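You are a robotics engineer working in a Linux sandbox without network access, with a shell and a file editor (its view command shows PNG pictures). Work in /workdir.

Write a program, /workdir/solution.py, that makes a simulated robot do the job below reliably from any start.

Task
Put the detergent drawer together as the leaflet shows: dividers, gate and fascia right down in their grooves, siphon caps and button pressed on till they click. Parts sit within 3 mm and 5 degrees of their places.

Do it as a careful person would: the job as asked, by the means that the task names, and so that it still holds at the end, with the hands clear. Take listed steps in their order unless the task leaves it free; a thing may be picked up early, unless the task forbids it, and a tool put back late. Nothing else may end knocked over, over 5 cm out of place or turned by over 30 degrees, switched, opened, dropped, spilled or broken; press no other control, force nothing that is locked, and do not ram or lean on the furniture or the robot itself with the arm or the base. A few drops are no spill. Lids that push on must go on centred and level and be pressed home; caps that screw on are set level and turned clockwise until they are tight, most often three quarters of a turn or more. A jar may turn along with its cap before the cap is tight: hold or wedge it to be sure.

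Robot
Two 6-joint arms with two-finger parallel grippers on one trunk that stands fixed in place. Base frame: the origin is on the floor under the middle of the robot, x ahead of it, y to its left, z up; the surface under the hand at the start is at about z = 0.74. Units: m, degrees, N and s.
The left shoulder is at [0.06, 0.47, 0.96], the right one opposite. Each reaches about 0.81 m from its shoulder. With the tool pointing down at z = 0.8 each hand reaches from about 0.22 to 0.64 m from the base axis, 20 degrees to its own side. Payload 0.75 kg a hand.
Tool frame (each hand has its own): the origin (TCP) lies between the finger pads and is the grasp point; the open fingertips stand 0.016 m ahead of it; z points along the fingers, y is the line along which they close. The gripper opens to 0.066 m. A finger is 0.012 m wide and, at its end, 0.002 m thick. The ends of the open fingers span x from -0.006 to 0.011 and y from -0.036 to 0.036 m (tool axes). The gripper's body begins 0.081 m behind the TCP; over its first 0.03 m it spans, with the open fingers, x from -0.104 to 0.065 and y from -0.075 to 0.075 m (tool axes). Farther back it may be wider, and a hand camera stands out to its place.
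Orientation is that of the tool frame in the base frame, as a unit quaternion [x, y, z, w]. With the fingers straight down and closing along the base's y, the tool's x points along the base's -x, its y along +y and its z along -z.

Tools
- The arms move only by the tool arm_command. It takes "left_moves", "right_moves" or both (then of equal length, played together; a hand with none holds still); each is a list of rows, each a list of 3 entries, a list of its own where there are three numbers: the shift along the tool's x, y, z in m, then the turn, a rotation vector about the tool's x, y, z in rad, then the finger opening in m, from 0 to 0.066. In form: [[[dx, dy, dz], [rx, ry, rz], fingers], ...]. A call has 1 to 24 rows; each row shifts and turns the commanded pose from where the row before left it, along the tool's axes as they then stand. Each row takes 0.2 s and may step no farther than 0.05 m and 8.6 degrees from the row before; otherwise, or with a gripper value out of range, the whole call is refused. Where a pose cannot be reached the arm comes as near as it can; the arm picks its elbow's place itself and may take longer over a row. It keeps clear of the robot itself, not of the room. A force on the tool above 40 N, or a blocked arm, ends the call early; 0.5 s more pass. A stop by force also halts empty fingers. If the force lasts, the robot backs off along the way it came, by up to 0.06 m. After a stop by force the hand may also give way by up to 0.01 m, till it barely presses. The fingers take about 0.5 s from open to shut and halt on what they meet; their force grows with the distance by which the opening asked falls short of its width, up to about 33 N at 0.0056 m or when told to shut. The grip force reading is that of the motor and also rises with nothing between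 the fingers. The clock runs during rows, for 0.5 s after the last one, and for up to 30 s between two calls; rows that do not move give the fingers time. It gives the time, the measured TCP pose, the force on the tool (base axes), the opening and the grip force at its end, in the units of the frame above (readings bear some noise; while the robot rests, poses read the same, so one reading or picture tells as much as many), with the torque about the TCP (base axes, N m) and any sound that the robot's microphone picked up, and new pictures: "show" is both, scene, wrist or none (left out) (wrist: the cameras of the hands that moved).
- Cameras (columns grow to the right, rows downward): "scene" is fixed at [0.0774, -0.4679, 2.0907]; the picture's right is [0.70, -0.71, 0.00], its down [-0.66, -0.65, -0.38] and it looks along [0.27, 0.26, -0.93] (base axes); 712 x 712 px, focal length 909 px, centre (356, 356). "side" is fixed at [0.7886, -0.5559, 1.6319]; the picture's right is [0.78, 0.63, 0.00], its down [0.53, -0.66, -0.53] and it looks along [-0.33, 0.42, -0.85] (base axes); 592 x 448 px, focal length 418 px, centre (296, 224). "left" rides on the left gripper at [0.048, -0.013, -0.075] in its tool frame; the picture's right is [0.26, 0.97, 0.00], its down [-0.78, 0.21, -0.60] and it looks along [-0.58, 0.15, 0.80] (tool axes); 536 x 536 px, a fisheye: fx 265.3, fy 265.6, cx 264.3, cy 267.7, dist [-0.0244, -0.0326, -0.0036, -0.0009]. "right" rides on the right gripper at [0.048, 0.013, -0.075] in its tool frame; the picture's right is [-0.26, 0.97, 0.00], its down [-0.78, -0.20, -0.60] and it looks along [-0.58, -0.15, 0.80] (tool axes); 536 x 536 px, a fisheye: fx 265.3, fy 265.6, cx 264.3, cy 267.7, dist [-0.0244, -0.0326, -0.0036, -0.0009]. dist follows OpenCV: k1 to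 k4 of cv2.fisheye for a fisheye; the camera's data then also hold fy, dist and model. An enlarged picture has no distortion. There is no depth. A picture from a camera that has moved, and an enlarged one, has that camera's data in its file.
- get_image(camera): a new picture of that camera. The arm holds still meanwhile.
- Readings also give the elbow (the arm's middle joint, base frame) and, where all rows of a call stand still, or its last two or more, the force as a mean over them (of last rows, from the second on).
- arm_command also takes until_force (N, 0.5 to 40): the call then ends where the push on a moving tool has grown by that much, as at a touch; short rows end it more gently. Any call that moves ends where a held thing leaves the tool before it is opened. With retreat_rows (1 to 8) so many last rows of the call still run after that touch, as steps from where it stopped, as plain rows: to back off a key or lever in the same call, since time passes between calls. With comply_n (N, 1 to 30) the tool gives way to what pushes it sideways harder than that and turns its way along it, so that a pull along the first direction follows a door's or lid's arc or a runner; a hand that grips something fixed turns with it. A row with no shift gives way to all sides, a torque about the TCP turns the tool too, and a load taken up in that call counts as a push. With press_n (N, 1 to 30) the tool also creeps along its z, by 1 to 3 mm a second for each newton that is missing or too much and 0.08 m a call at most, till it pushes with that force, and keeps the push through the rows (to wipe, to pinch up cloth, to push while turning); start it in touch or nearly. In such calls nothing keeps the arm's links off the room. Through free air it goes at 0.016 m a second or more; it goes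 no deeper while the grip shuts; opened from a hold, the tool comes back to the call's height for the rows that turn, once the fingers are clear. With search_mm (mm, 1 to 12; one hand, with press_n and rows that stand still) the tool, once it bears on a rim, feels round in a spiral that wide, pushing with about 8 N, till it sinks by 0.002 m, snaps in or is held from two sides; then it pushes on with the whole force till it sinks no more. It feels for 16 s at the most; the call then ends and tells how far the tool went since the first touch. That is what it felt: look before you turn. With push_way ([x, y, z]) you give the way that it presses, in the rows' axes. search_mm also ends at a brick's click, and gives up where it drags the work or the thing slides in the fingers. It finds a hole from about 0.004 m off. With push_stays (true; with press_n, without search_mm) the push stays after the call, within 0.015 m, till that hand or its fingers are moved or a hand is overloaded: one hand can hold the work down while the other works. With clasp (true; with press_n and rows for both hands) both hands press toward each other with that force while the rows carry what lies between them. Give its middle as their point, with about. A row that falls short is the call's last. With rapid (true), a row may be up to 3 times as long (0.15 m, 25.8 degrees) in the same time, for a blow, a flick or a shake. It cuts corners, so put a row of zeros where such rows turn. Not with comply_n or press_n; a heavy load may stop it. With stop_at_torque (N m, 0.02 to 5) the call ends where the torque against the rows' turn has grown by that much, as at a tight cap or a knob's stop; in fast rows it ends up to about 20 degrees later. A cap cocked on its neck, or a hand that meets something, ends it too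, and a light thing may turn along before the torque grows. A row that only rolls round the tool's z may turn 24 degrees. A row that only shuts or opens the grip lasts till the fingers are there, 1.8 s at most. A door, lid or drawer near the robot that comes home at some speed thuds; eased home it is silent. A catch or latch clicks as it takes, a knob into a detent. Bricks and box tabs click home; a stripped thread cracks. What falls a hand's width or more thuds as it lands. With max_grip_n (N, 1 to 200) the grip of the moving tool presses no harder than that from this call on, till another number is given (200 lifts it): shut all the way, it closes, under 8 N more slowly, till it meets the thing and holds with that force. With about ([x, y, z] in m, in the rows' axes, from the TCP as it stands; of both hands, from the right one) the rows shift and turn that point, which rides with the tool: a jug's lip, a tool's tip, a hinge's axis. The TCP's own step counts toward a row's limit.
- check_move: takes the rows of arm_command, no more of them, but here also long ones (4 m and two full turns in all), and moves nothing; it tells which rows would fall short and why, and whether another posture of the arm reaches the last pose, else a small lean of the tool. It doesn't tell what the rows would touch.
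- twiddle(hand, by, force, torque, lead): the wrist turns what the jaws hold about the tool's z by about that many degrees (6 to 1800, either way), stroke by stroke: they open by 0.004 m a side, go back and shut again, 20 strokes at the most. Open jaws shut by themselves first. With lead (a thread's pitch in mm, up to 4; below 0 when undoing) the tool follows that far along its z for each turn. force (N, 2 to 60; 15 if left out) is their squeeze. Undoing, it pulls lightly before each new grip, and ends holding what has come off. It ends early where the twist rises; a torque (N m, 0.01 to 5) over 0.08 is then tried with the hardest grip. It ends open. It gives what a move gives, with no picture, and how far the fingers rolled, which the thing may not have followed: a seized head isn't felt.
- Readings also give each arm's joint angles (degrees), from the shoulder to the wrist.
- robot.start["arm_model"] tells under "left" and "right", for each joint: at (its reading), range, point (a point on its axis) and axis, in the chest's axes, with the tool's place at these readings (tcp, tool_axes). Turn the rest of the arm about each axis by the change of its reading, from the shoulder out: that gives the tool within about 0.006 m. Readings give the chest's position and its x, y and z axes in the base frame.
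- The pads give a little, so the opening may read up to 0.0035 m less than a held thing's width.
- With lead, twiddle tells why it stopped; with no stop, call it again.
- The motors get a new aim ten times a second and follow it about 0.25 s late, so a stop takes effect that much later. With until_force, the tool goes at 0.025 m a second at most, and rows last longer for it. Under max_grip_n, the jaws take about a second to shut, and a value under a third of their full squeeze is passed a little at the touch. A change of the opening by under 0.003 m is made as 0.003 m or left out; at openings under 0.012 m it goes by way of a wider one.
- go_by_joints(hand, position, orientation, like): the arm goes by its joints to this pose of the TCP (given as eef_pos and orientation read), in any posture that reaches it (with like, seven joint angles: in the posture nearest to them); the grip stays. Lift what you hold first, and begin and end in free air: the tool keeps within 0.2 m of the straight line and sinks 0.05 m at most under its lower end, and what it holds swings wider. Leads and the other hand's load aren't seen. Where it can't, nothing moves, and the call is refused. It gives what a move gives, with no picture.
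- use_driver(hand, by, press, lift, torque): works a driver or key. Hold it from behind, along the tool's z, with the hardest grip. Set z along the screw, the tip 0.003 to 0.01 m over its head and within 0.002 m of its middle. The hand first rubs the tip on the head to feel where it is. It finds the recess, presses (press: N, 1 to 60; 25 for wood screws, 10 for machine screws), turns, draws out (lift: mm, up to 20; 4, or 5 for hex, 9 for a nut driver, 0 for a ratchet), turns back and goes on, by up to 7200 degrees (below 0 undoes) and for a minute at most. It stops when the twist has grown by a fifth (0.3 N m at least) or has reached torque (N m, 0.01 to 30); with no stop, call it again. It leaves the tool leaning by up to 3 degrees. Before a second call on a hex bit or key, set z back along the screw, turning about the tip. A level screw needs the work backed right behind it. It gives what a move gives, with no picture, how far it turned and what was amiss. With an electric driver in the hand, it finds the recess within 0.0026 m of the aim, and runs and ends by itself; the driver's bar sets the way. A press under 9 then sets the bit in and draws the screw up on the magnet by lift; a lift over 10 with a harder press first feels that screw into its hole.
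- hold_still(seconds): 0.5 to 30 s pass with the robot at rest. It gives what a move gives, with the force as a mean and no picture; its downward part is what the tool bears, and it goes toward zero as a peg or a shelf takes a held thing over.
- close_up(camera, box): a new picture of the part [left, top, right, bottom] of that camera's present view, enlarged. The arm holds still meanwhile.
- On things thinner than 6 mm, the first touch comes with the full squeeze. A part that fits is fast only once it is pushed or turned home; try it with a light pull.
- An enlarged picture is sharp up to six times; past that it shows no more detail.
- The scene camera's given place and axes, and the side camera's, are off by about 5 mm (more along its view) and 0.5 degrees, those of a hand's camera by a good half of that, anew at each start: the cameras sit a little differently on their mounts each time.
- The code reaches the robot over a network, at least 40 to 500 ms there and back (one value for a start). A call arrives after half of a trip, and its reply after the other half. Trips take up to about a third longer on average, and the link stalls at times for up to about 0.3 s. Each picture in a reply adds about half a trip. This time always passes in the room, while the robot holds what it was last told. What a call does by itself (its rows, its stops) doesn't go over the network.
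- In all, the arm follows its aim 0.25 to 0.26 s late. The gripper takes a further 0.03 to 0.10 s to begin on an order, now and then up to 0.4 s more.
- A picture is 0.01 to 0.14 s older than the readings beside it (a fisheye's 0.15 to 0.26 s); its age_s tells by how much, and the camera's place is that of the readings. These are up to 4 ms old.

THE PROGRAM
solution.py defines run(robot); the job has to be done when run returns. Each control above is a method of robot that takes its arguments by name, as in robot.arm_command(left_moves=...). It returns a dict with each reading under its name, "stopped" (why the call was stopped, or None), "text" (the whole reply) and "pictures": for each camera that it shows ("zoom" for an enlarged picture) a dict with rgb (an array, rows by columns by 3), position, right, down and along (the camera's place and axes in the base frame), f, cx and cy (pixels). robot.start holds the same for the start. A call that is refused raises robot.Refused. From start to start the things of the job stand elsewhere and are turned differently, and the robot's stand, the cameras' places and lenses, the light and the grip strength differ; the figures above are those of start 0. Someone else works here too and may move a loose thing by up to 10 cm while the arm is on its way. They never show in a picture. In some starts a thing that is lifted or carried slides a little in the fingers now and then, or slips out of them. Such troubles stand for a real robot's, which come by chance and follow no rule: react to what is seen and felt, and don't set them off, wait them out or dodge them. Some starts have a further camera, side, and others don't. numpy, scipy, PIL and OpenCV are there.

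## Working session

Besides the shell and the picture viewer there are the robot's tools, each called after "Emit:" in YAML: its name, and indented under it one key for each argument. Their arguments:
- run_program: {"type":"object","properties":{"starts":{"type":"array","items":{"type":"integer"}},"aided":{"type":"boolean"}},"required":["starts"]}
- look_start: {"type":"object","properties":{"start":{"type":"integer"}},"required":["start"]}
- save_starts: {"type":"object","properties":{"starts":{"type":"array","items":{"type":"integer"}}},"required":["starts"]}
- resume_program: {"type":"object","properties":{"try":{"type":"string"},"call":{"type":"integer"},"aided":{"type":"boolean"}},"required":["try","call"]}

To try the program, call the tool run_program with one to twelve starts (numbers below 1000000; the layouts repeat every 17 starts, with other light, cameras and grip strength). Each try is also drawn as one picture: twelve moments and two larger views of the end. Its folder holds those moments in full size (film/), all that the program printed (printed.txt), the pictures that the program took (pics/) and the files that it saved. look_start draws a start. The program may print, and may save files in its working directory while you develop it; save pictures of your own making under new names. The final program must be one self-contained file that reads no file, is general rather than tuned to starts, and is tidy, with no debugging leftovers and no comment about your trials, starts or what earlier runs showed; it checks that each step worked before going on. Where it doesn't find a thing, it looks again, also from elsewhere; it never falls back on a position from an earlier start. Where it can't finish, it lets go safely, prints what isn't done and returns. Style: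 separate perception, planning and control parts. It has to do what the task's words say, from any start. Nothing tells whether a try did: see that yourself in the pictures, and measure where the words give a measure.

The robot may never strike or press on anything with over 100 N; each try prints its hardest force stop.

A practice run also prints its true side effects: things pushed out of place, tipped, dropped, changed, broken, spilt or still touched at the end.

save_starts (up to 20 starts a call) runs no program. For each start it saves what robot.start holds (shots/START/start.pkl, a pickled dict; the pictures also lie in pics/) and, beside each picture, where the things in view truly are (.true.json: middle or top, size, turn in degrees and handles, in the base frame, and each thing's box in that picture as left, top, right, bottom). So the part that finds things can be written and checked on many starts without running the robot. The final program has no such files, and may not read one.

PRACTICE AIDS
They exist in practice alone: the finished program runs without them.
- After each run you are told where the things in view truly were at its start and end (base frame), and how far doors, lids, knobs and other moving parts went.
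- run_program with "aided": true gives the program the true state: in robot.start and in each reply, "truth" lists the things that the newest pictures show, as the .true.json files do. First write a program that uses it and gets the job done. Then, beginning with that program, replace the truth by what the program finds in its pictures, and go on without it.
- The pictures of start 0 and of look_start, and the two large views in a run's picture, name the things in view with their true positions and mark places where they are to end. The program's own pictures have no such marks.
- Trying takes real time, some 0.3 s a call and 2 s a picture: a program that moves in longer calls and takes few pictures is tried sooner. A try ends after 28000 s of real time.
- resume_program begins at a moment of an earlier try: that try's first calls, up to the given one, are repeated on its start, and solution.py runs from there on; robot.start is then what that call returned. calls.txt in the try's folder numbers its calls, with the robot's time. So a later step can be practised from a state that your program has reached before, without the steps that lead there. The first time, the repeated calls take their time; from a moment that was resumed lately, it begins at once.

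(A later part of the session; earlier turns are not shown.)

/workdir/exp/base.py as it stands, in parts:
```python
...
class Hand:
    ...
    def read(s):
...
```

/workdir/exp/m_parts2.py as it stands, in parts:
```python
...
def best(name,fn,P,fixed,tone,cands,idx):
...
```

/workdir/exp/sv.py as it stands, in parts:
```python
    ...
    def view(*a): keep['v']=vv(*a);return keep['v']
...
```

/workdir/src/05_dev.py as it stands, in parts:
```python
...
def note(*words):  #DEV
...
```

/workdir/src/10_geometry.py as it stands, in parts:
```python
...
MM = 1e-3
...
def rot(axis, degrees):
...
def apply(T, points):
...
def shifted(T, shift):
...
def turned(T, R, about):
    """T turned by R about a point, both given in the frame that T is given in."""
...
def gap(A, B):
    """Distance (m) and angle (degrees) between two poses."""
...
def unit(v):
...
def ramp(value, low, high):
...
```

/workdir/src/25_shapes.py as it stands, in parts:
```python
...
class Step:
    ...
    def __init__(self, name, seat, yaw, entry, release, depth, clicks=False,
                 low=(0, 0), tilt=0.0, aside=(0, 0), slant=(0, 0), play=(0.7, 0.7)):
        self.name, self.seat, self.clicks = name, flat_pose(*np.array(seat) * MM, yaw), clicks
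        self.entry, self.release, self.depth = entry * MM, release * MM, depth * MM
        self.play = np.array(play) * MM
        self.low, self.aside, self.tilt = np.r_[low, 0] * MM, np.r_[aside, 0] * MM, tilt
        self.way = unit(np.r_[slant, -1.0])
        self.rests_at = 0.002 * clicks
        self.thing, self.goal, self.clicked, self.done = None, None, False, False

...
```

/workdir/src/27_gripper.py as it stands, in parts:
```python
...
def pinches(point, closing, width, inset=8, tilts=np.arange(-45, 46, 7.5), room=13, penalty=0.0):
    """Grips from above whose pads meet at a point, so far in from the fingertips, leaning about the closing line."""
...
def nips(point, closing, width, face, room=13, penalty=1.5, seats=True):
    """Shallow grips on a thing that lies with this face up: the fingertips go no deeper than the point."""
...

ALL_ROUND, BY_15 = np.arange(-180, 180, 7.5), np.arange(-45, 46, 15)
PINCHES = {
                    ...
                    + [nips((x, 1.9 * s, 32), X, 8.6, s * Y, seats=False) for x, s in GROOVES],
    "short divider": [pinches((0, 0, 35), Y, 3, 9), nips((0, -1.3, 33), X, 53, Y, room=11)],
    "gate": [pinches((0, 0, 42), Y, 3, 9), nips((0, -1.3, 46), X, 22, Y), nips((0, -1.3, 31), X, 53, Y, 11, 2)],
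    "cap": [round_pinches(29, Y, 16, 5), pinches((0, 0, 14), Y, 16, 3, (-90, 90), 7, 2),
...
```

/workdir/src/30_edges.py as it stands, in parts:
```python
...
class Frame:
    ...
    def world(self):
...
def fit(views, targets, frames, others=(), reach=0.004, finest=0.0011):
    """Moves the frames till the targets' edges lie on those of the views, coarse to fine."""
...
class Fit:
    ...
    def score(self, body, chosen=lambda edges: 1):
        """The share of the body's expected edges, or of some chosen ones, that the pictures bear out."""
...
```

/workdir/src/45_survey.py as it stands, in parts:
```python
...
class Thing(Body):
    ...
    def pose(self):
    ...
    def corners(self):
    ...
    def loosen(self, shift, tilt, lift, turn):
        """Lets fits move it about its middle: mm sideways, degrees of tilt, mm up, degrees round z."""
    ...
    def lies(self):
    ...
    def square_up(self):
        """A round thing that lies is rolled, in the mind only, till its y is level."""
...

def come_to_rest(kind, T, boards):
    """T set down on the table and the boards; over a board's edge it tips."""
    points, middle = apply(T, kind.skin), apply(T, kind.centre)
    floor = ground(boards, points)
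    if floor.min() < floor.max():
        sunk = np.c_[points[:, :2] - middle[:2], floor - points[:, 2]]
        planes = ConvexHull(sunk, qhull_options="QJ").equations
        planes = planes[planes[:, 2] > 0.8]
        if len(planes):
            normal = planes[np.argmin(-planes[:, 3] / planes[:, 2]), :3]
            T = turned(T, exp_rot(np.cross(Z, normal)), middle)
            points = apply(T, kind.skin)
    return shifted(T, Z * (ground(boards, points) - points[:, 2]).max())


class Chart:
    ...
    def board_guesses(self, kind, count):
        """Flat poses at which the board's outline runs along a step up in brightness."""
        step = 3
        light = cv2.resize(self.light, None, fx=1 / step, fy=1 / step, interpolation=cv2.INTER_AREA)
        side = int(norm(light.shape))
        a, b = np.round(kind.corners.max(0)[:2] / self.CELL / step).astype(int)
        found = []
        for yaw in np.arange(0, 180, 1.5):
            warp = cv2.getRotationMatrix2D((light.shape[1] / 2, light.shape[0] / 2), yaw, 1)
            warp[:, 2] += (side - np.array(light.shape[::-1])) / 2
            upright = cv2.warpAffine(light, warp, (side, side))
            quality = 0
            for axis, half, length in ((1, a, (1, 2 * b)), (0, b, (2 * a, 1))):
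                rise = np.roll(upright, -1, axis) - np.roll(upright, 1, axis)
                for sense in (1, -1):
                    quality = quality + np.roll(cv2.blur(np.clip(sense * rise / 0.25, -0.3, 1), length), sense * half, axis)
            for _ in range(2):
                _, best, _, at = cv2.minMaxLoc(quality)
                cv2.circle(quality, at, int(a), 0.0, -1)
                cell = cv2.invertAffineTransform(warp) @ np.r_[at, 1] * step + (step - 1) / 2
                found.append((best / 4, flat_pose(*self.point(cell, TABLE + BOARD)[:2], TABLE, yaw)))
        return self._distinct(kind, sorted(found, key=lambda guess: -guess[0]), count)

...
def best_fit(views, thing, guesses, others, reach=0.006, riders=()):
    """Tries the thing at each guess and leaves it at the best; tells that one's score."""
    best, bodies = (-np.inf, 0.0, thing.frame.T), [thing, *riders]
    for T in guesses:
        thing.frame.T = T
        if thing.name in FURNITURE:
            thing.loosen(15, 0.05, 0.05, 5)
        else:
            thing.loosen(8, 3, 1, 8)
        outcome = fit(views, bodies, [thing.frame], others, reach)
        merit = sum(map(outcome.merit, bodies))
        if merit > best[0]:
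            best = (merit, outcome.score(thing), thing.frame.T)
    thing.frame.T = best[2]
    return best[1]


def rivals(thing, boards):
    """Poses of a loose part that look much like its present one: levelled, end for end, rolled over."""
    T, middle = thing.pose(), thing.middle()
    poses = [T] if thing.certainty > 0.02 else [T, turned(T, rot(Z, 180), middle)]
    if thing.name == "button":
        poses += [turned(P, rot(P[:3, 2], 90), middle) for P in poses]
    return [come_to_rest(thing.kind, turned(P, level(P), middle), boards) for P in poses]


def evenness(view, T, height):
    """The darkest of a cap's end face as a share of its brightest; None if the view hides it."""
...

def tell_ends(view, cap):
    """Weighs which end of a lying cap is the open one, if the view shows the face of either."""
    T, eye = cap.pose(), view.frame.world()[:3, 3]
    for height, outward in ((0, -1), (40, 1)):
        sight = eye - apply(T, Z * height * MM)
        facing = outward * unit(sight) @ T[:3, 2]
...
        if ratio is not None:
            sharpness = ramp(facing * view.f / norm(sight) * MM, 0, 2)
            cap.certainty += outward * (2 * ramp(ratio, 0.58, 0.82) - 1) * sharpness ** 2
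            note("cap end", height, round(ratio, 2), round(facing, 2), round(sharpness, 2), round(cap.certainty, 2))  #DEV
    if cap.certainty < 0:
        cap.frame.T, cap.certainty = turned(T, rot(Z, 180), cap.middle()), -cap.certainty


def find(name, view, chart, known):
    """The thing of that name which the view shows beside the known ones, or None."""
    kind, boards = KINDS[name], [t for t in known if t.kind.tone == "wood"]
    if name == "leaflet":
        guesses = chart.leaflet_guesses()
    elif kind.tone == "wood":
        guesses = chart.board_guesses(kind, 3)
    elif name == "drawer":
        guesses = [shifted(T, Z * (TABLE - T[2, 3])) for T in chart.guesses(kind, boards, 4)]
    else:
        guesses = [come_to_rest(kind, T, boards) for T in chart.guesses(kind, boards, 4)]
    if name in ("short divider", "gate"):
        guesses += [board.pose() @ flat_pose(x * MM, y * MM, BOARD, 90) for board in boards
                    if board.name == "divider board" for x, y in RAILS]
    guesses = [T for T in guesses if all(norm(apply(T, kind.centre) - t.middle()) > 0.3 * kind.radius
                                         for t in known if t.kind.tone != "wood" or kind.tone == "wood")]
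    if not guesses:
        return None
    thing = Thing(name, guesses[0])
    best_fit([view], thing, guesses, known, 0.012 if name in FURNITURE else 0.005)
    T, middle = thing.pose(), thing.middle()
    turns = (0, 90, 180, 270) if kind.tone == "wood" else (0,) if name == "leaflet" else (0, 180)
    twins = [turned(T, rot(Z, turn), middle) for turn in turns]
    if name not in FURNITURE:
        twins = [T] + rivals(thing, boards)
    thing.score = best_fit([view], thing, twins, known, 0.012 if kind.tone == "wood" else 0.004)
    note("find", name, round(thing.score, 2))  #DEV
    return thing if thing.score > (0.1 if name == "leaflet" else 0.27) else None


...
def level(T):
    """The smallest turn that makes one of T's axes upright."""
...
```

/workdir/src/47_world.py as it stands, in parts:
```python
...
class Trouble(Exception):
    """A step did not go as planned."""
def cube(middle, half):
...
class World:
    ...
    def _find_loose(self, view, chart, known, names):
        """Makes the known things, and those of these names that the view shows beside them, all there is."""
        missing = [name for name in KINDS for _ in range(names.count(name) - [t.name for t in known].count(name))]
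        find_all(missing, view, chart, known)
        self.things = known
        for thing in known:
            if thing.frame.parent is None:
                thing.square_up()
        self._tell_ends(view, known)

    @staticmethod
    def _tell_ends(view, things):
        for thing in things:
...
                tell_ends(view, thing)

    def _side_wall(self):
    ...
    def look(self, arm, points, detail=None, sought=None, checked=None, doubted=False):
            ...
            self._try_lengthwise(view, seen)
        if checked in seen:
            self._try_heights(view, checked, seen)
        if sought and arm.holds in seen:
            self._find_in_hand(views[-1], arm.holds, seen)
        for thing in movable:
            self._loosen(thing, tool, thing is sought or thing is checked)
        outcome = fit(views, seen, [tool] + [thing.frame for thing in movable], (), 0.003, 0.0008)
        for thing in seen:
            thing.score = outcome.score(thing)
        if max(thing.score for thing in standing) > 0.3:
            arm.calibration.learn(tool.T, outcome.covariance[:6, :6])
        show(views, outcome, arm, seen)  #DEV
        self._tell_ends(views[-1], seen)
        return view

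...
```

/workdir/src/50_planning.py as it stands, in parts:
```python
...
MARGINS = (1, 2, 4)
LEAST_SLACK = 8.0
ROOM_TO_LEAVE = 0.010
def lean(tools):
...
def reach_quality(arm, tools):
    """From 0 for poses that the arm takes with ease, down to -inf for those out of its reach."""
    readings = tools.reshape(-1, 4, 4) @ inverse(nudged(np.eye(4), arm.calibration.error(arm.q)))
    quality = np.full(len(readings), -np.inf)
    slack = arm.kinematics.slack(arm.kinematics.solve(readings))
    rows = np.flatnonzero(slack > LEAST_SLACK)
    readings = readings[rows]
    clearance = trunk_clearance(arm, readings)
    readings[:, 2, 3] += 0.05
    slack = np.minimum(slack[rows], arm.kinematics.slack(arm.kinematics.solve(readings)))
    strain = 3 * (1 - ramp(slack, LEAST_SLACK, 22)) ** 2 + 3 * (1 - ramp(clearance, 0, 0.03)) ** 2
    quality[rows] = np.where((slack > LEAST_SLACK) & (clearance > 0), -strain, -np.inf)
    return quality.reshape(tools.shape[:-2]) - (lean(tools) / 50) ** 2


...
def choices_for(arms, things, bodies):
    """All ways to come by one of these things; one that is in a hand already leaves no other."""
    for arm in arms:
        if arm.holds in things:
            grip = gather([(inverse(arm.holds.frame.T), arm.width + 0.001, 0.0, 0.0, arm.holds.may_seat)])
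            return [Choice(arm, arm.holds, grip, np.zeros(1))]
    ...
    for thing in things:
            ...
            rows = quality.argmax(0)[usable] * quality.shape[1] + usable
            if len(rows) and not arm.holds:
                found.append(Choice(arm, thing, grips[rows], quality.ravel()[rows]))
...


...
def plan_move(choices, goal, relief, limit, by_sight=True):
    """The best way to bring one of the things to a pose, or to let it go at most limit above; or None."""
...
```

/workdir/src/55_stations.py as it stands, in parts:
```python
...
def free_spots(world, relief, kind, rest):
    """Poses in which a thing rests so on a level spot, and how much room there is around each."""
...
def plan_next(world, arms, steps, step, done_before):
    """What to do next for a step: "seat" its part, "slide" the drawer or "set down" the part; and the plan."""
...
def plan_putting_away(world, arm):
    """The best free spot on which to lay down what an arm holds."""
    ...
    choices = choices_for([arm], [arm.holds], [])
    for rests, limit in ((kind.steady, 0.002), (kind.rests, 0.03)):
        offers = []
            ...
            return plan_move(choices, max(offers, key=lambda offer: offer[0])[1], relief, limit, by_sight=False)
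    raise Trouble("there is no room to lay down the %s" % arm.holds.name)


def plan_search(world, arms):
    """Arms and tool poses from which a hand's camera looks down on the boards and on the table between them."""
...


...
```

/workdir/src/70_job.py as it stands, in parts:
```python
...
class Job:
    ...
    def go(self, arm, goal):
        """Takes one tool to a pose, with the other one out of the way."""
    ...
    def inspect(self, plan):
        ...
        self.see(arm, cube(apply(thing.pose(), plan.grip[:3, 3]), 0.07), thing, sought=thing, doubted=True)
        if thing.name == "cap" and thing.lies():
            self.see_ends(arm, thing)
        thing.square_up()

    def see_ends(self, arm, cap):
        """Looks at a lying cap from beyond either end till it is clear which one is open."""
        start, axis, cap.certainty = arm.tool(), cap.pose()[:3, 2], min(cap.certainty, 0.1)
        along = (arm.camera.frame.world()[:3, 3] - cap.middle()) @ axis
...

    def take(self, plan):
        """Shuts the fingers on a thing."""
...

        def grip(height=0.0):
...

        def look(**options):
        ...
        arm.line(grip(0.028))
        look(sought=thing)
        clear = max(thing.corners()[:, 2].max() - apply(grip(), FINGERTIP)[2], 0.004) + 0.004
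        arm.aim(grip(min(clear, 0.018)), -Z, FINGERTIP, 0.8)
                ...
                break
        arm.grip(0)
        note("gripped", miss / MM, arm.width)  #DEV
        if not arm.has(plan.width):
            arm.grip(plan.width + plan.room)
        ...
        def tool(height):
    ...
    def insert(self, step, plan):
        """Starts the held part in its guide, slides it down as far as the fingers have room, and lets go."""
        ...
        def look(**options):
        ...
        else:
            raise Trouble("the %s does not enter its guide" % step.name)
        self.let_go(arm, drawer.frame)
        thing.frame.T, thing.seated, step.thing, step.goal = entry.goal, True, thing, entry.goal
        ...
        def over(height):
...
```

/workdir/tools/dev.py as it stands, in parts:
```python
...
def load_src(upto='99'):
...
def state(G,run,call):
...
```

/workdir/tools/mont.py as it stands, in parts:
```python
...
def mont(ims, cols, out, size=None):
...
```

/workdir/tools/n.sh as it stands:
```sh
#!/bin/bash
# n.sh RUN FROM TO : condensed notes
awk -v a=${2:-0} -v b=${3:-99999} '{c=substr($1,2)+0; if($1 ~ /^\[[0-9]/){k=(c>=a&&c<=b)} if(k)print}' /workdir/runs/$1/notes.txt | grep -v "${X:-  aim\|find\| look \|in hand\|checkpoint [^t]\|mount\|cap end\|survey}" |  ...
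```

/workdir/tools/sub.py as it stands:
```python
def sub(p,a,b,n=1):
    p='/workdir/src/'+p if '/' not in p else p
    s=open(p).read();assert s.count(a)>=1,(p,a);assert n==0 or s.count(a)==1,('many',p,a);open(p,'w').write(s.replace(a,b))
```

```bash
cd /workdir && cat > /tmp/ed.py <<'E'
import sys;sys.path.insert(0,'tools')
from sub import sub
sub('50_planning.py','if len(rows) and not arm.holds:','if len(rows) and (not arm.holds or arm.holds.name == thing.name):')
sub('50_planning.py','LEAST_SLACK = 8.0','LEAST_SLACK = 4.5')
sub('50_planning.py','strain = 3 * (1 - ramp(slack, LEAST_SLACK, 22)) ** 2 + 3 * (1 - ramp(clearance, 0, 0.03)) ** 2',
 'strain = 3 * ((1 - ramp(slack, 8, 22)) ** 2 + 1 - ramp(slack, LEAST_SLACK, 8) + (1 - ramp(clearance, 0, 0.03)) ** 2)')
sub('27_gripper.py','''    "short divider": [pinches((0, 0, 35), Y, 3, 9), nips((0, -1.3, 33), X, 53, Y, room=11)],
    "gate": [pinches((0, 0, 42), Y, 3, 9), nips(''','''    "short divider": [pinches((0, 0, 35), Y, 3, 9), pinches((14, 0, 37), Y, 3, 9, STEEP, penalty=1.5),
                      nips((0, -1.3, 33), X, 53, Y, room=11)],
    "gate": [pinches((0, 0, 42), Y, 3, 9), pinches((4, 0, 45), Y, 3, 9, STEEP, penalty=1.5),
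             nips(''')
sub('27_gripper.py','ALL_ROUND, BY_15 = np.arange(-180, 180, 7.5), np.arange(-45, 46, 15)','ALL_ROUND, BY_15, STEEP = np.arange(-180, 180, 7.5), np.arange(-45, 46, 15), np.arange(30, 61, 5)')
s=open('src/55_stations.py').read()
a=s.index("    for rests, limit in ((kind.steady, 0.002)");b=s.index('    raise Trouble("there is no room to lay')
s=s[:a]+'''    for limit, rest in itertools.product((0.002, 0.02), kind.rests):
        for goal in free_spots(world, relief, kind, rest)[0][:200]:
            plan = plan_move(choices, goal, relief, limit, by_sight=False)
            if plan:
                return plan
'''+s[b:]
open('src/55_stations.py','w').write(s)
sub('45_survey.py','''def come_to_rest(kind, T, boards):
    """T set down on the table and the boards; over a board's edge it tips."""
    points, middle = apply(T, kind.skin), apply(T, kind.centre)
''','''def come_to_rest(kind, T, boards, bias=0.0):
    """T set down on the table and the boards; it tips if its middle, moved by a bias, is over a board's edge."""
    points, middle = apply(T, kind.skin), apply(T, kind.centre) + bias
''')
sub('45_survey.py','''    return [come_to_rest(thing.kind, turned(P, level(P), middle), boards) for P in poses]
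''','''    found = []
    for P, bias in itertools.product(poses, 0.3 * thing.kind.radius * np.array([0 * X, X, -X, Y, -Y])):
        P = come_to_rest(thing.kind, turned(P, level(P), middle), boards, bias)
        found += [P] * all(gap(P, other)[1] > 5 for other in found)
    return found
''')
sub('45_survey.py','levelled, end for end, rolled over."""','level or tipped, end for end, rolled over."""')
sub('45_survey.py','def tell_ends(view, cap):','def tell_ends(view, cap, outcome):')
sub('45_survey.py','''        ratio = evenness(view, T, height) if facing > 0.27 else None
''','''        outlined = outcome.score(cap, lambda edges: edges.outline * (np.abs(edges.points[:, 2] - height * MM) < 0.002)
                                 * (norm(edges.points[:, :2], axis=1) > 0.006))
        ratio = evenness(view, T, height) if facing > 0.27 and outlined > 0.3 else None
''')
sub('45_survey.py','round(facing, 2), round(sharpness, 2)','round(facing, 2), round(outlined, 2), round(sharpness, 2)')
sub('47_world.py','''        self._tell_ends(view, known)

    @staticmethod
    def _tell_ends(view, things):
        for thing in things:
            if thing.name == "cap" and thing.lies() and thing.score > 0.4:
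                tell_ends(view, thing)
''','''                if thing.name == "cap" and thing.lies():
                    thing.loosen(1, 1, 0.5, 1)
                    tell_ends(view, thing, fit([view], [thing], [thing.frame], known, 0.001))
''')
sub('47_world.py','''        self._tell_ends(views[-1], seen)
''','''        for thing in seen:
            if thing.name == "cap" and thing.lies():
                tell_ends(views[-1], thing, outcome)
''')
E
python3 /tmp/ed.py; python3 exp/p14.py | head -3; cat > exp/p14.py <<'E'
import sys,time;sys.path.insert(0,'tools')
from dev import *
G=load_src();globals().update(G);G['note']=print
for run,c in(('031_start14',115),('031_start1',269)):
    J,_=state(G,run,c);w=J.world;st=[s for s in J.steps if not s.done][0];t=time.time()
    what,p=plan_next(w,J.arms,J.steps,st,[]);print(what,p.quality,p.grip[:3,3],lean(p.thing.pose()@p.grip),time.time()-t)
t=time.time();print(plan_putting_away(w,J.arms[1]).goal,time.time()-t)
print(np.array([g[0][:3,2] for g in pinches((14, 0, 37), Y, 3, 9, STEEP)])[::4])
E
python3 exp/p14.py; tools/n.sh 031_start7 215 330
```

```text
[[-175. -104.    2. -175. -105. -175.]
 [ 175.   70.  178.  175.  126.  175.]]
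[0.58 0.05 0.77] 178.06966555972352
next short divider -7.9 -7.9 best -6.7
seat -7.907728465555136 [0.02 0.   0.04] 44.96262131159748 0.8828113079071045
next cap None -inf best -inf
set down -0.6562972188061883 [ 0.01 -0.    0.03] 0.7177644391071553 3.1068899631500244
[[-0.    0.92 -0.38  0.5 ]
 [-0.    0.38  0.92 -0.09]
 [ 1.    0.    0.    0.75]
 [ 0.    0.    0.    1.  ]] 0.7019932270050049
[[-0.5   0.   -0.87]
 [-0.64  0.   -0.77]
 [-0.77  0.   -0.64]
 [-0.87  0.   -0.5 ]]
[217 414s] rel [ 0.24 0.76 -5.63 0.24 0.76 -5.63] 1.1
[217 414s] down 0.013
[220 417s] rel [ -0.03 -0.74 -15.37 -0.03 -0.74 -15.37] 1.1
[223 422s] off seat cap 0.68 [0.01 0.08 1.24] 1.275
[227 434s] off seat cap 0.34 [-0.04 -0.04 0.24] 0.253
[231 443s] SOUND ['heard: snap']
[231 443s] pressed 9 6.0 [ 1.15 -1.95 -4.85] [-0.31 0.93 9.78]
[235 448s] off seat cap 0.33 [-0.01 -0.01 -0.55] -0.535
[235 448s] next cap -6.4 -7.6 best -4.6
[238 456s] slide to [ 0.35 -0.02] -51.463 5
[238 456s] take drawer left -3.51 lean 0.0 [-72.2 56.5 46. ] 0.003 0.013
[245 468s] gripped [-0.1 0.35 0.57] 0.002
[250 477s] slid to [ 0.35 -0.02] -50.334
[250 477s] next cap -5.0 -5.0 best -4.6
[257 494s] next cap None -inf best -inf
[273 520s] take cap right -2.78 lean 30.0 [10.63 2.85 31.8 ] 0.016 0.013
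[288 549s] gripped [-4.17 -0.68 6.75] 0.014
[291 551s] next cap -2.5 -2.6 best -1.8
[295 560s] rel [ 0.34 -0.54 32.24 0.34 -0.54 32.24] 0.8
[298 564s] rel [-1.15 -0.77 6.68 -1.15 -0.77 6.68] 1.6
[306 578s] rel [-1.06 -0.85 1.73 -1.06 -0.85 1.73] 1.5
[309 581s] rel [0.55 0.25 3.19 0.55 0.25 3.19] 0.8
[312 584s] rel [-0.04 1.26 -0.03 -0.04 1.26 -0.03] 1.8
[315 587s] rel [-0.03 2.73 -0. -0.03 2.73 -0. ] 3.9
[319 592s] rel [ 0.24 1.27 31.58 0.24 1.27 31.58] 1.8
[322 596s] rel [ 0.2 -2.82 8.48 0.2 -2.82 8.48] 2.6
[328 605s] rel [ 1.69 -0.97 2.67 1.69 -0.97 2.67] 0.4
```

```bash
cd /workdir && X="  aim\|find" tools/n.sh 031_start7 251 295; cat > tools/v.sh <<'E'
#!/bin/bash
# v.sh RUN COLS SIZE n1 n2d ...
cd /workdir; r=$1; c=$2; s=$3; shift 3; rm -f view/a.png; f=""
for n in "$@"; do k=${n%d}; d=""; [ $k != $n ] && d=d; f="$f $(printf runs/$r/look%03d$d.jpg $k)"; done
python3 tools/mont.py view/a.png $c $s $f
E
chmod +x tools/v.sh; n=$(grep "^\[25[1-9].* look" runs/031_start7/notes.txt | head -1 | awk '{print $4}'); tools/v.sh 031_start7 4 380 $n $((n+1))d $((n+2)) $((n+3))d $((n+4))d $((n+5))d $((n+7)) $((n+8))d
```

```text
[254 490s] look 71 [-0.49 0.02 0.59 -0.21 -0.09 -0.1 ] drawe:0.73 sipho:0.72 cover:0.70 gate:0.57 cap:0.64 cap:0.55 butto:0.54 long :0.64 short:0.75
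[257 494s] look 72 [-0.35 0.41 -0.62 0.29 0.46 0.05] drawe:0.75 sipho:0.69 cover:0.49 cap:0.49 butto:0.34 long :0.36
[257 494s] cap end 0 0.43 0.5 1.0 1.1
[257 494s] next cap None -inf best -inf
[261 508s] look 73 [ 0.43 -2.56 -1.86 -0.55 0.23 -0.34] drawe:0.69 sipho:0.80 cover:0.63 cap:0.68 butto:0.55
[264 510s] look 74 [ 0.52 0.55 1.8 0.41 -0.11 -0.01] drawe:0.79 sipho:0.77 cover:0.67 cap:0.73 butto:0.49
[264 510s] cap end 40 0.43 0.27 0.86 -0.65
[267 513s] look 75 [ 0.47 0.35 1.87 0.3 -0.31 0.12] sipho:0.71 cover:0.63 cap:0.11
[270 517s] look 76 [-2.54 0.54 0.1 0.08 0.26 -0.03] sipho:0.70 cover:0.70
[273 520s] look 77 [-1.11 0.25 0.83 -0.04 0.49 -0.15] sipho:0.67 cover:0.53
[273 520s] take cap right -2.78 lean 30.0 [10.63 2.85 31.8 ] 0.016 0.013
[277 528s] look 78 [ 0.61 -0.89 0.21 0.29 0.03 -0.07] sipho:0.81 cap:0.29
[279 531s] look 79 [ 0.29 -0.23 -1.13 -0.08 0.14 -0.09] drawe:0.77 sipho:0.90 cap:0.35
[288 549s] gripped [-4.17 -0.68 6.75] 0.014
[291 551s] in hand [ 8.07 -0.25 -0.97 0.61 -37.19 0.72]
[291 551s] look 80 [0.24 0.03 0.32 0.08 0.15 0.2 ] drawe:0.66 sipho:0.91 cover:0.58 cap:0.73 long :0.51
[291 551s] next cap -2.5 -2.6 best -1.8
[293 560s] checkpoint hover
[295 560s] in hand [0. 0. 0. 0. 0. 0.]
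[295 560s] look 81 [-0.75 0.96 1.53 0.34 -0.04 -0.1 ] drawe:0.56 divid:0.87 gate:0.70 cap:0.75 cap:0.55 long :0.68 fasci:0.49 short:0.67 short:0.76
[295 560s] rel [ 0.34 -0.54 32.24 0.34 -0.54 32.24] 0.8[ WARN:0@0.036] global loadsave.cpp:275 findDecoder imread_('runs/031_start7/look079d.jpg'): can't open/read file: check file path/integrity
Traceback (most recent call last):
  File "/workdir/tools/mont.py", line 12, in <module>
    mont(sys.argv[4:],int(sys.argv[2]),sys.argv[1],int(sys.argv[3]) or None)
    ~~~~^^^^^^^^^^^^^^^^^^^^^^^^^^^^^^^^^^^^^^^^^^^^^^^^^^^^^^^^^^^^^^^^^^^^
  File "/workdir/tools/mont.py", line 4, in mont
    if size: ims=[cv2.resize(i,(size,int(size*i.shape[0]/i.shape[1])),interpolation=cv2.INTER_AREA) for i in ims]
                                              ^^^^^^^
AttributeError: 'NoneType' object has no attribute 'shape'
```

View /workdir/view/a.png

```text
The path /workdir/view/a.png does not exist. Please provide a valid path.
```

```bash
cd /workdir && tools/v.sh 031_start7 4 380 71 72d 73 74d 75d 77d 79 80d
```

```text
(no output)
```

View /workdir/view/a.png

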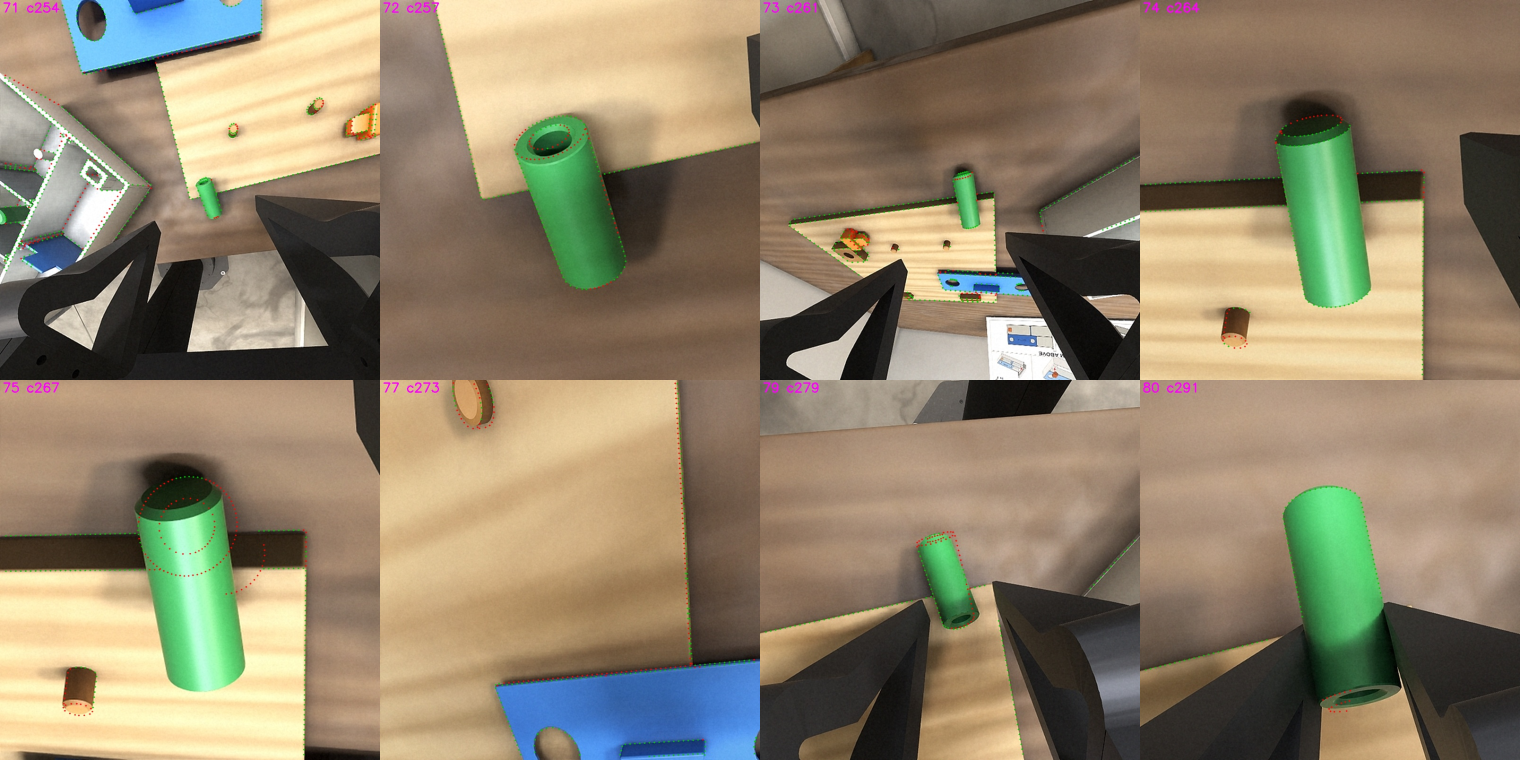

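```bash
cd /workdir && cat > /tmp/ed.py <<'E'
import sys;sys.path.insert(0,'tools')
from sub import sub
s=open('src/45_survey.py').read()
a=s.index('def tell_ends(');b=s.index('def find(name')
s=s[:a]+'''def tell_ends(view, cap, outcome):
    """Weighs which end of a lying cap is the open one, if the view shows the face of either."""
    T, eye = cap.pose(), view.frame.world()[:3, 3]
    for height, outward in ((0, -1), (40, 1)):
        sight = eye - apply(T, Z * height * MM)
        facing = outward * unit(sight) @ T[:3, 2]
        weight = ramp(facing, 0.3, 0.5) * ramp(facing * view.f / norm(sight) * MM, 0, 2) ** 2
        outlined = outcome.score(cap, lambda edges: edges.outline * (np.abs(edges.points[:, 2] - height * MM) < 0.002)
                                 * (norm(edges.points[:, :2], axis=1) > 0.006))
        ratio = evenness(view, T, height) if weight > 0.5 * cap.certainty and outlined > 0.3 else None
        if ratio is not None:
            cap.certainty += outward * (2 * ramp(ratio, 0.58, 0.82) - 1) * weight
            note("cap end", height, round(ratio, 2), round(facing, 2), round(outlined, 2), round(weight, 2), round(cap.certainty, 2))  #DEV
    if cap.certainty < 0:
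        cap.frame.T, cap.certainty = turned(T, rot(T[:3, 1], 180), cap.middle()), -cap.certainty
        cap.square_up()


'''+s[b:]
s=s.replace("found += [P] * all(gap(P, other)[1] > 5 for other in found)","found += [P] * all(gap(P @ twin, other)[1] > 8 for other in found for twin in thing.kind.twins)")
s=s.replace("poses = [T] if thing.certainty > 0.02 else","poses = [T] if thing.certainty > 0.01 else")
s=s.replace("        if merit > best[0]:\n            best = (merit, outcome.score","        if merit > best[0] + 0.5:\n            best = (merit, outcome.score")
open('src/45_survey.py','w').write(s)
s=open('src/70_job.py').read()
a=s.index('        start, axis, cap.certainty');b=s.index('    def take(self')
s=s[:a]+'''        for tool in plan_end_views(arm, cap):
            if cap.certainty < 0.7:
                self.go(arm, tool)
                self.world.look(arm, cube(cap.middle(), 0.06), cap.corners(), sought=cap)

'''+s[b:]
s=s.replace('''        look(sought=thing)
        clear =''','''        look(sought=thing, doubted=thing.score < 0.45)
        clear =''')
s=s.replace('''                break
        arm.grip(0)
        note("gripped"''','''                break
        if np.abs(miss).max() > 0.004:
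            raise Trouble("the fingers do not get to the %s" % thing.name)
        arm.grip(0)
        note("gripped"''')
s=s.replace('''        else:
            raise Trouble("the %s does not enter its guide" % step.name)''','''        else:
            step.failures += 1
            thing.may_seat = step.failures % 2 == 1 and thing.name != "cap"
            raise Trouble("the %s does not enter its guide" % step.name)''')
open('src/70_job.py','w').write(s)
sub('25_shapes.py','self.thing, self.goal, self.clicked, self.done = None, None, False, False','self.thing, self.goal, self.failures, self.clicked, self.done = None, None, 0, False, False')
sub('55_stations.py','''def plan_search(''','''def plan_end_views(arm, cap):
    """Tool poses, the best first, from which the hand's camera faces an end of a lying cap."""
    axis, start = cap.pose()[:3, 2], arm.tool()
    eye = arm.camera.frame.world()[:3, 3] - cap.middle()
    offers = []
    for offset in (0.08, -0.08, 0.11, -0.11, 0.14, -0.14):
        shift = (offset * unit(axis * (1, 1, 0)) - eye) * (1, 1, 0)
        sight = eye + shift - np.sign(offset) * 0.02 * axis
        facing, ahead = np.sign(offset) * unit(sight) @ axis, -unit(sight) @ arm.camera.frame.world()[:3, 2]
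        if facing > 0.4 and reach_quality(arm, shifted(start, shift)[None])[0] > -np.inf:
            offers.append((min(facing, 0.55) + 0.3 * min(ahead, 0.8) - norm(shift) / 3, shifted(start, shift)))
    return [tool for _, tool in sorted(offers, key=lambda offer: -offer[0])]


def plan_search(''')
E
python3 /tmp/ed.py; grep -n "done button" runs/031_start0/notes.txt; tools/n.sh 031_start0 $(grep "done button" runs/031_start0/notes.txt | sed 's/\[\([0-9]*\).*/\1/') 560
```

```text
367:[387 841s] checkpoint done button
[387 841s] off seat button 0.29 [-0.14 -0.15 -1.66] -1.578
[387 841s] next fascia -1.8 -1.8 best -1.5
[391 857s] take fascia left -1.69 lean 18.0 [-6. -5.03 69.97] 0.012 0.013
[399 873s] gripped [-0.24 -1.2 0.15] 0.011
[404 883s] rel [-5.42 11.24 28.55 -7.95 11.67 38.58] 5.2
[406 888s] rel [-3.14 4.26 1.55 -3.14 4.52 9.67] 6.8
[408 892s] rel [-1.29 2.62 3.75 -1.14 2.78 10.05] 0.5
[410 896s] rel [-0.37 1.16 -4.23 -0.91 1.37 2.96] 3.4
[413 903s] rel [-5.27 14.55 33.22 -5.54 14.78 40.87] 5.2
[415 908s] rel [-1.8 7.38 11.29 -1.6 7.51 17.11] 4.1
[420 919s] rel [-1.09 4.11 2.09 -1.22 4.28 8.68] 0.7
[422 923s] rel [-0.52 2.16 -3.38 -0.96 2.32 2.88] 2.2
[425 931s] rel [-6.37 14.62 29.89 -7.03 14.92 38.46] 3.2
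[427 936s] rel [-0.37 3.58 9.61 -0.29 3.77 16.46] 4.8
[429 940s] rel [-0.76 0.99 2.67 -0.51 1.13 8.71] 0.7
[431 943s] rel [-0.58 0.39 -7.83 -0.98 0.96 4.13] 6.2
[434 950s] rel [-6.13 11.28 26.52 -6.53 11.57 35.06] 2.4
[436 955s] rel [-1.9 5.67 7.63 -2.01 5.84 14.17] 1.2
[444 973s] rel [-1.48 2.22 3.66 -0.89 2.42 10.67] 1.1
[446 978s] rel [-0.31 0.3 -5.24 -0.76 0.63 3.79] 2.6
[449 985s] rel [-5.6 13.55 26.33 -6.51 13.85 34.84] 1.2
[451 990s] rel [-3.21 8.94 8.5 -3.24 9.14 15.58] 0.9
[454 996s] rel [-3.09 6.28 2.67 -2.3 6.43 8.71] 2.8
[465 1021s] rel [-1.72 7.04 3.77 -1.76 7.19 9.93] 1.7
[467 1025s] rel [-0.25 4.94 -6.36 -0.54 5.25 2.54] 4.3
[470 1032s] rel [-8.16 17.96 28.1 -8.24 18.27 36.8 ] 2.8
[472 1037s] rel [-0.85 2.17 8.66 -0.35 2.36 15.46] 2.0
[475 1043s] rel [ 0.17 -0.29 2.42 0.64 -0.12 9.02] 1.2
[477 1047s] rel [1.48 0.14 1.27 2.47 0.19 4.66] 3.9
[479 1054s] TROUBLE the fascia does not enter its guide
[479 1054s] checkpoint trouble
[489 1059s] next fascia -0.9 -0.9 best -0.8
[491 1075s] rel [-7.88 16.17 29.47 -7.73 16.45 37.95] 4.4
[493 1079s] rel [-3.46 5.13 6.6 -2.65 5.31 13.25] 4.8
[497 1088s] rel [-1.12 2.13 2.26 -0.93 2.28 8.36] 0.6
[499 1092s] rel [-0.56 0.69 -4.21 -0.92 0.94 3.72] 3.0
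[502 1099s] rel [-6.77 13.68 23.73 -6.91 13.98 32.47] 4.5
[504 1103s] rel [-2.37 6.46 8.33 -1.97 6.64 15.08] 2.3
[507 1110s] rel [-1.42 4.26 2.99 -1.24 4.43 9.6 ] 1.3
[512 1120s] rel [-2.52 4.17 3.72 -2.01 4.35 10.38] 2.0
[514 1124s] rel [-2.01 3.34 3.16 -1.87 3.55 10.33] 1.2
[516 1128s] rel [-0.6 1.28 -7.05 -0.72 1.65 2.62] 2.6
[519 1134s] rel [-6.62 13.98 25.99 -7.38 14.29 34.85] 1.8
[521 1139s] rel [-0.58 4.1 8.16 -0.53 4.26 14.46] 2.3
[524 1145s] rel [-1.05 1.14 3.08 -0.47 1.35 10.29] 1.9
[533 1166s] rel [-0.48 1.45 2.64 -0.62 1.61 8.87] 1.2
[535 1170s] rel [-1.22 0.05 -4.44 -1.17 0.26 2.76] 6.7
[538 1176s] rel [-5.16 11.63 24.14 -5.6 11.93 32.88] 1.7
[540 1181s] rel [-3.82 5.84 7.69 -3.89 6.03 14.64] 5.2
[544 1190s] rel [-0.55 2.34 2.05 -0.51 2.51 8.57] 1.0
[546 1193s] rel [1.56 2.74 0.85 2.78 2.81 4.64] 8.1
[549 1200s] rel [-6.94 16.18 29.59 -6.54 16.34 36.1 ] 2.0
[551 1204s] rel [-4.65 7.17 6.77 -4.4 7.33 13.19] 4.0
[556 1215s] rel [-2.74 5.13 4.09 -2.89 5.26 9.97] 0.9
[558 1219s] rel [-0.61 3.18 -4.58 -1.01 3.37 2.37] 2.1
```

```bash
cd /workdir && cat > tools/ln.sh <<'E'
#!/bin/bash
# ln.sh RUN call... : look numbers for calls
r=$1; shift; for c in "$@"; do grep "^\[$c .* look" /workdir/runs/$r/notes.txt | head -1 | awk '{printf "%s ",$4}'; done
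E
chmod +x tools/ln.sh; tools/v.sh 031_start0 2 750 $(tools/ln.sh 031_start0 408 410 429 431); grep "^\[4\(08\|10\|29\|31\) " runs/031_start0/notes.txt; python3 tools/calls.py runs/031_start0 408 411 | cut -c1-200
```

```text
[408 892s] look 118 [-0.05  0.04  0.13  0.07 -0.01  0.02] drawe:0.44 sipho:0.67 divid:0.75 cover:0.66 gate:0.31 long :0.36 fasci:0.54 short:0.37
[408 892s] rel [-1.29  2.62  3.75 -1.14  2.78 10.05] 0.5
[410 896s]   in hand [0. 0. 0. 0. 0. 0.]
[410 896s] look 119 [ 0.1   0.06 -0.23 -0.04 -0.05 -0.07] drawe:0.49 sipho:0.42 divid:0.75 cover:0.65 gate:0.32 long :0.35 fasci:0.56 short:0.37
[410 896s] rel [-0.37  1.16 -4.23 -0.91  1.37  2.96] 3.4
[429 940s] look 126 [-0.31  0.1   0.07  0.    0.08 -0.01] drawe:0.48 sipho:0.62 divid:0.75 cover:0.65 gate:0.37 long :0.35 fasci:0.53 short:0.37
[429 940s] rel [-0.76  0.99  2.67 -0.51  1.13  8.71] 0.7
[431 943s]   in hand [ 0.79  0.01  0.04 -0.25 -3.19  0.14]
[431 943s] look 127 [ 0.23  0.1  -0.01 -0.16  0.    0.04] drawe:0.49 sipho:0.44 divid:0.76 cover:0.66 long :0.35 fasci:0.57 short:0.38
[431 943s] rel [-0.58  0.39 -7.83 -0.98  0.96  4.13] 6.2
409 arm_co l 8 t 896.5 [0.4212, 0.0229, 0.8565] [54.0, 47.1, 0.0, 55.9, -8.8, 71.0, -111.5] w 0.011 F [2.4, -1.2, 6.8]  max step 0.002 0.0
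411 arm_co l 8 t 901.2 [0.4203, 0.0235, 0.8733] [53.9, 46.3, 0.0, 54.0, -8.4, 74.1, -112.2] w 0.011 F [2.0, -3.4, -1.3]  max step 0.021 1.8
```

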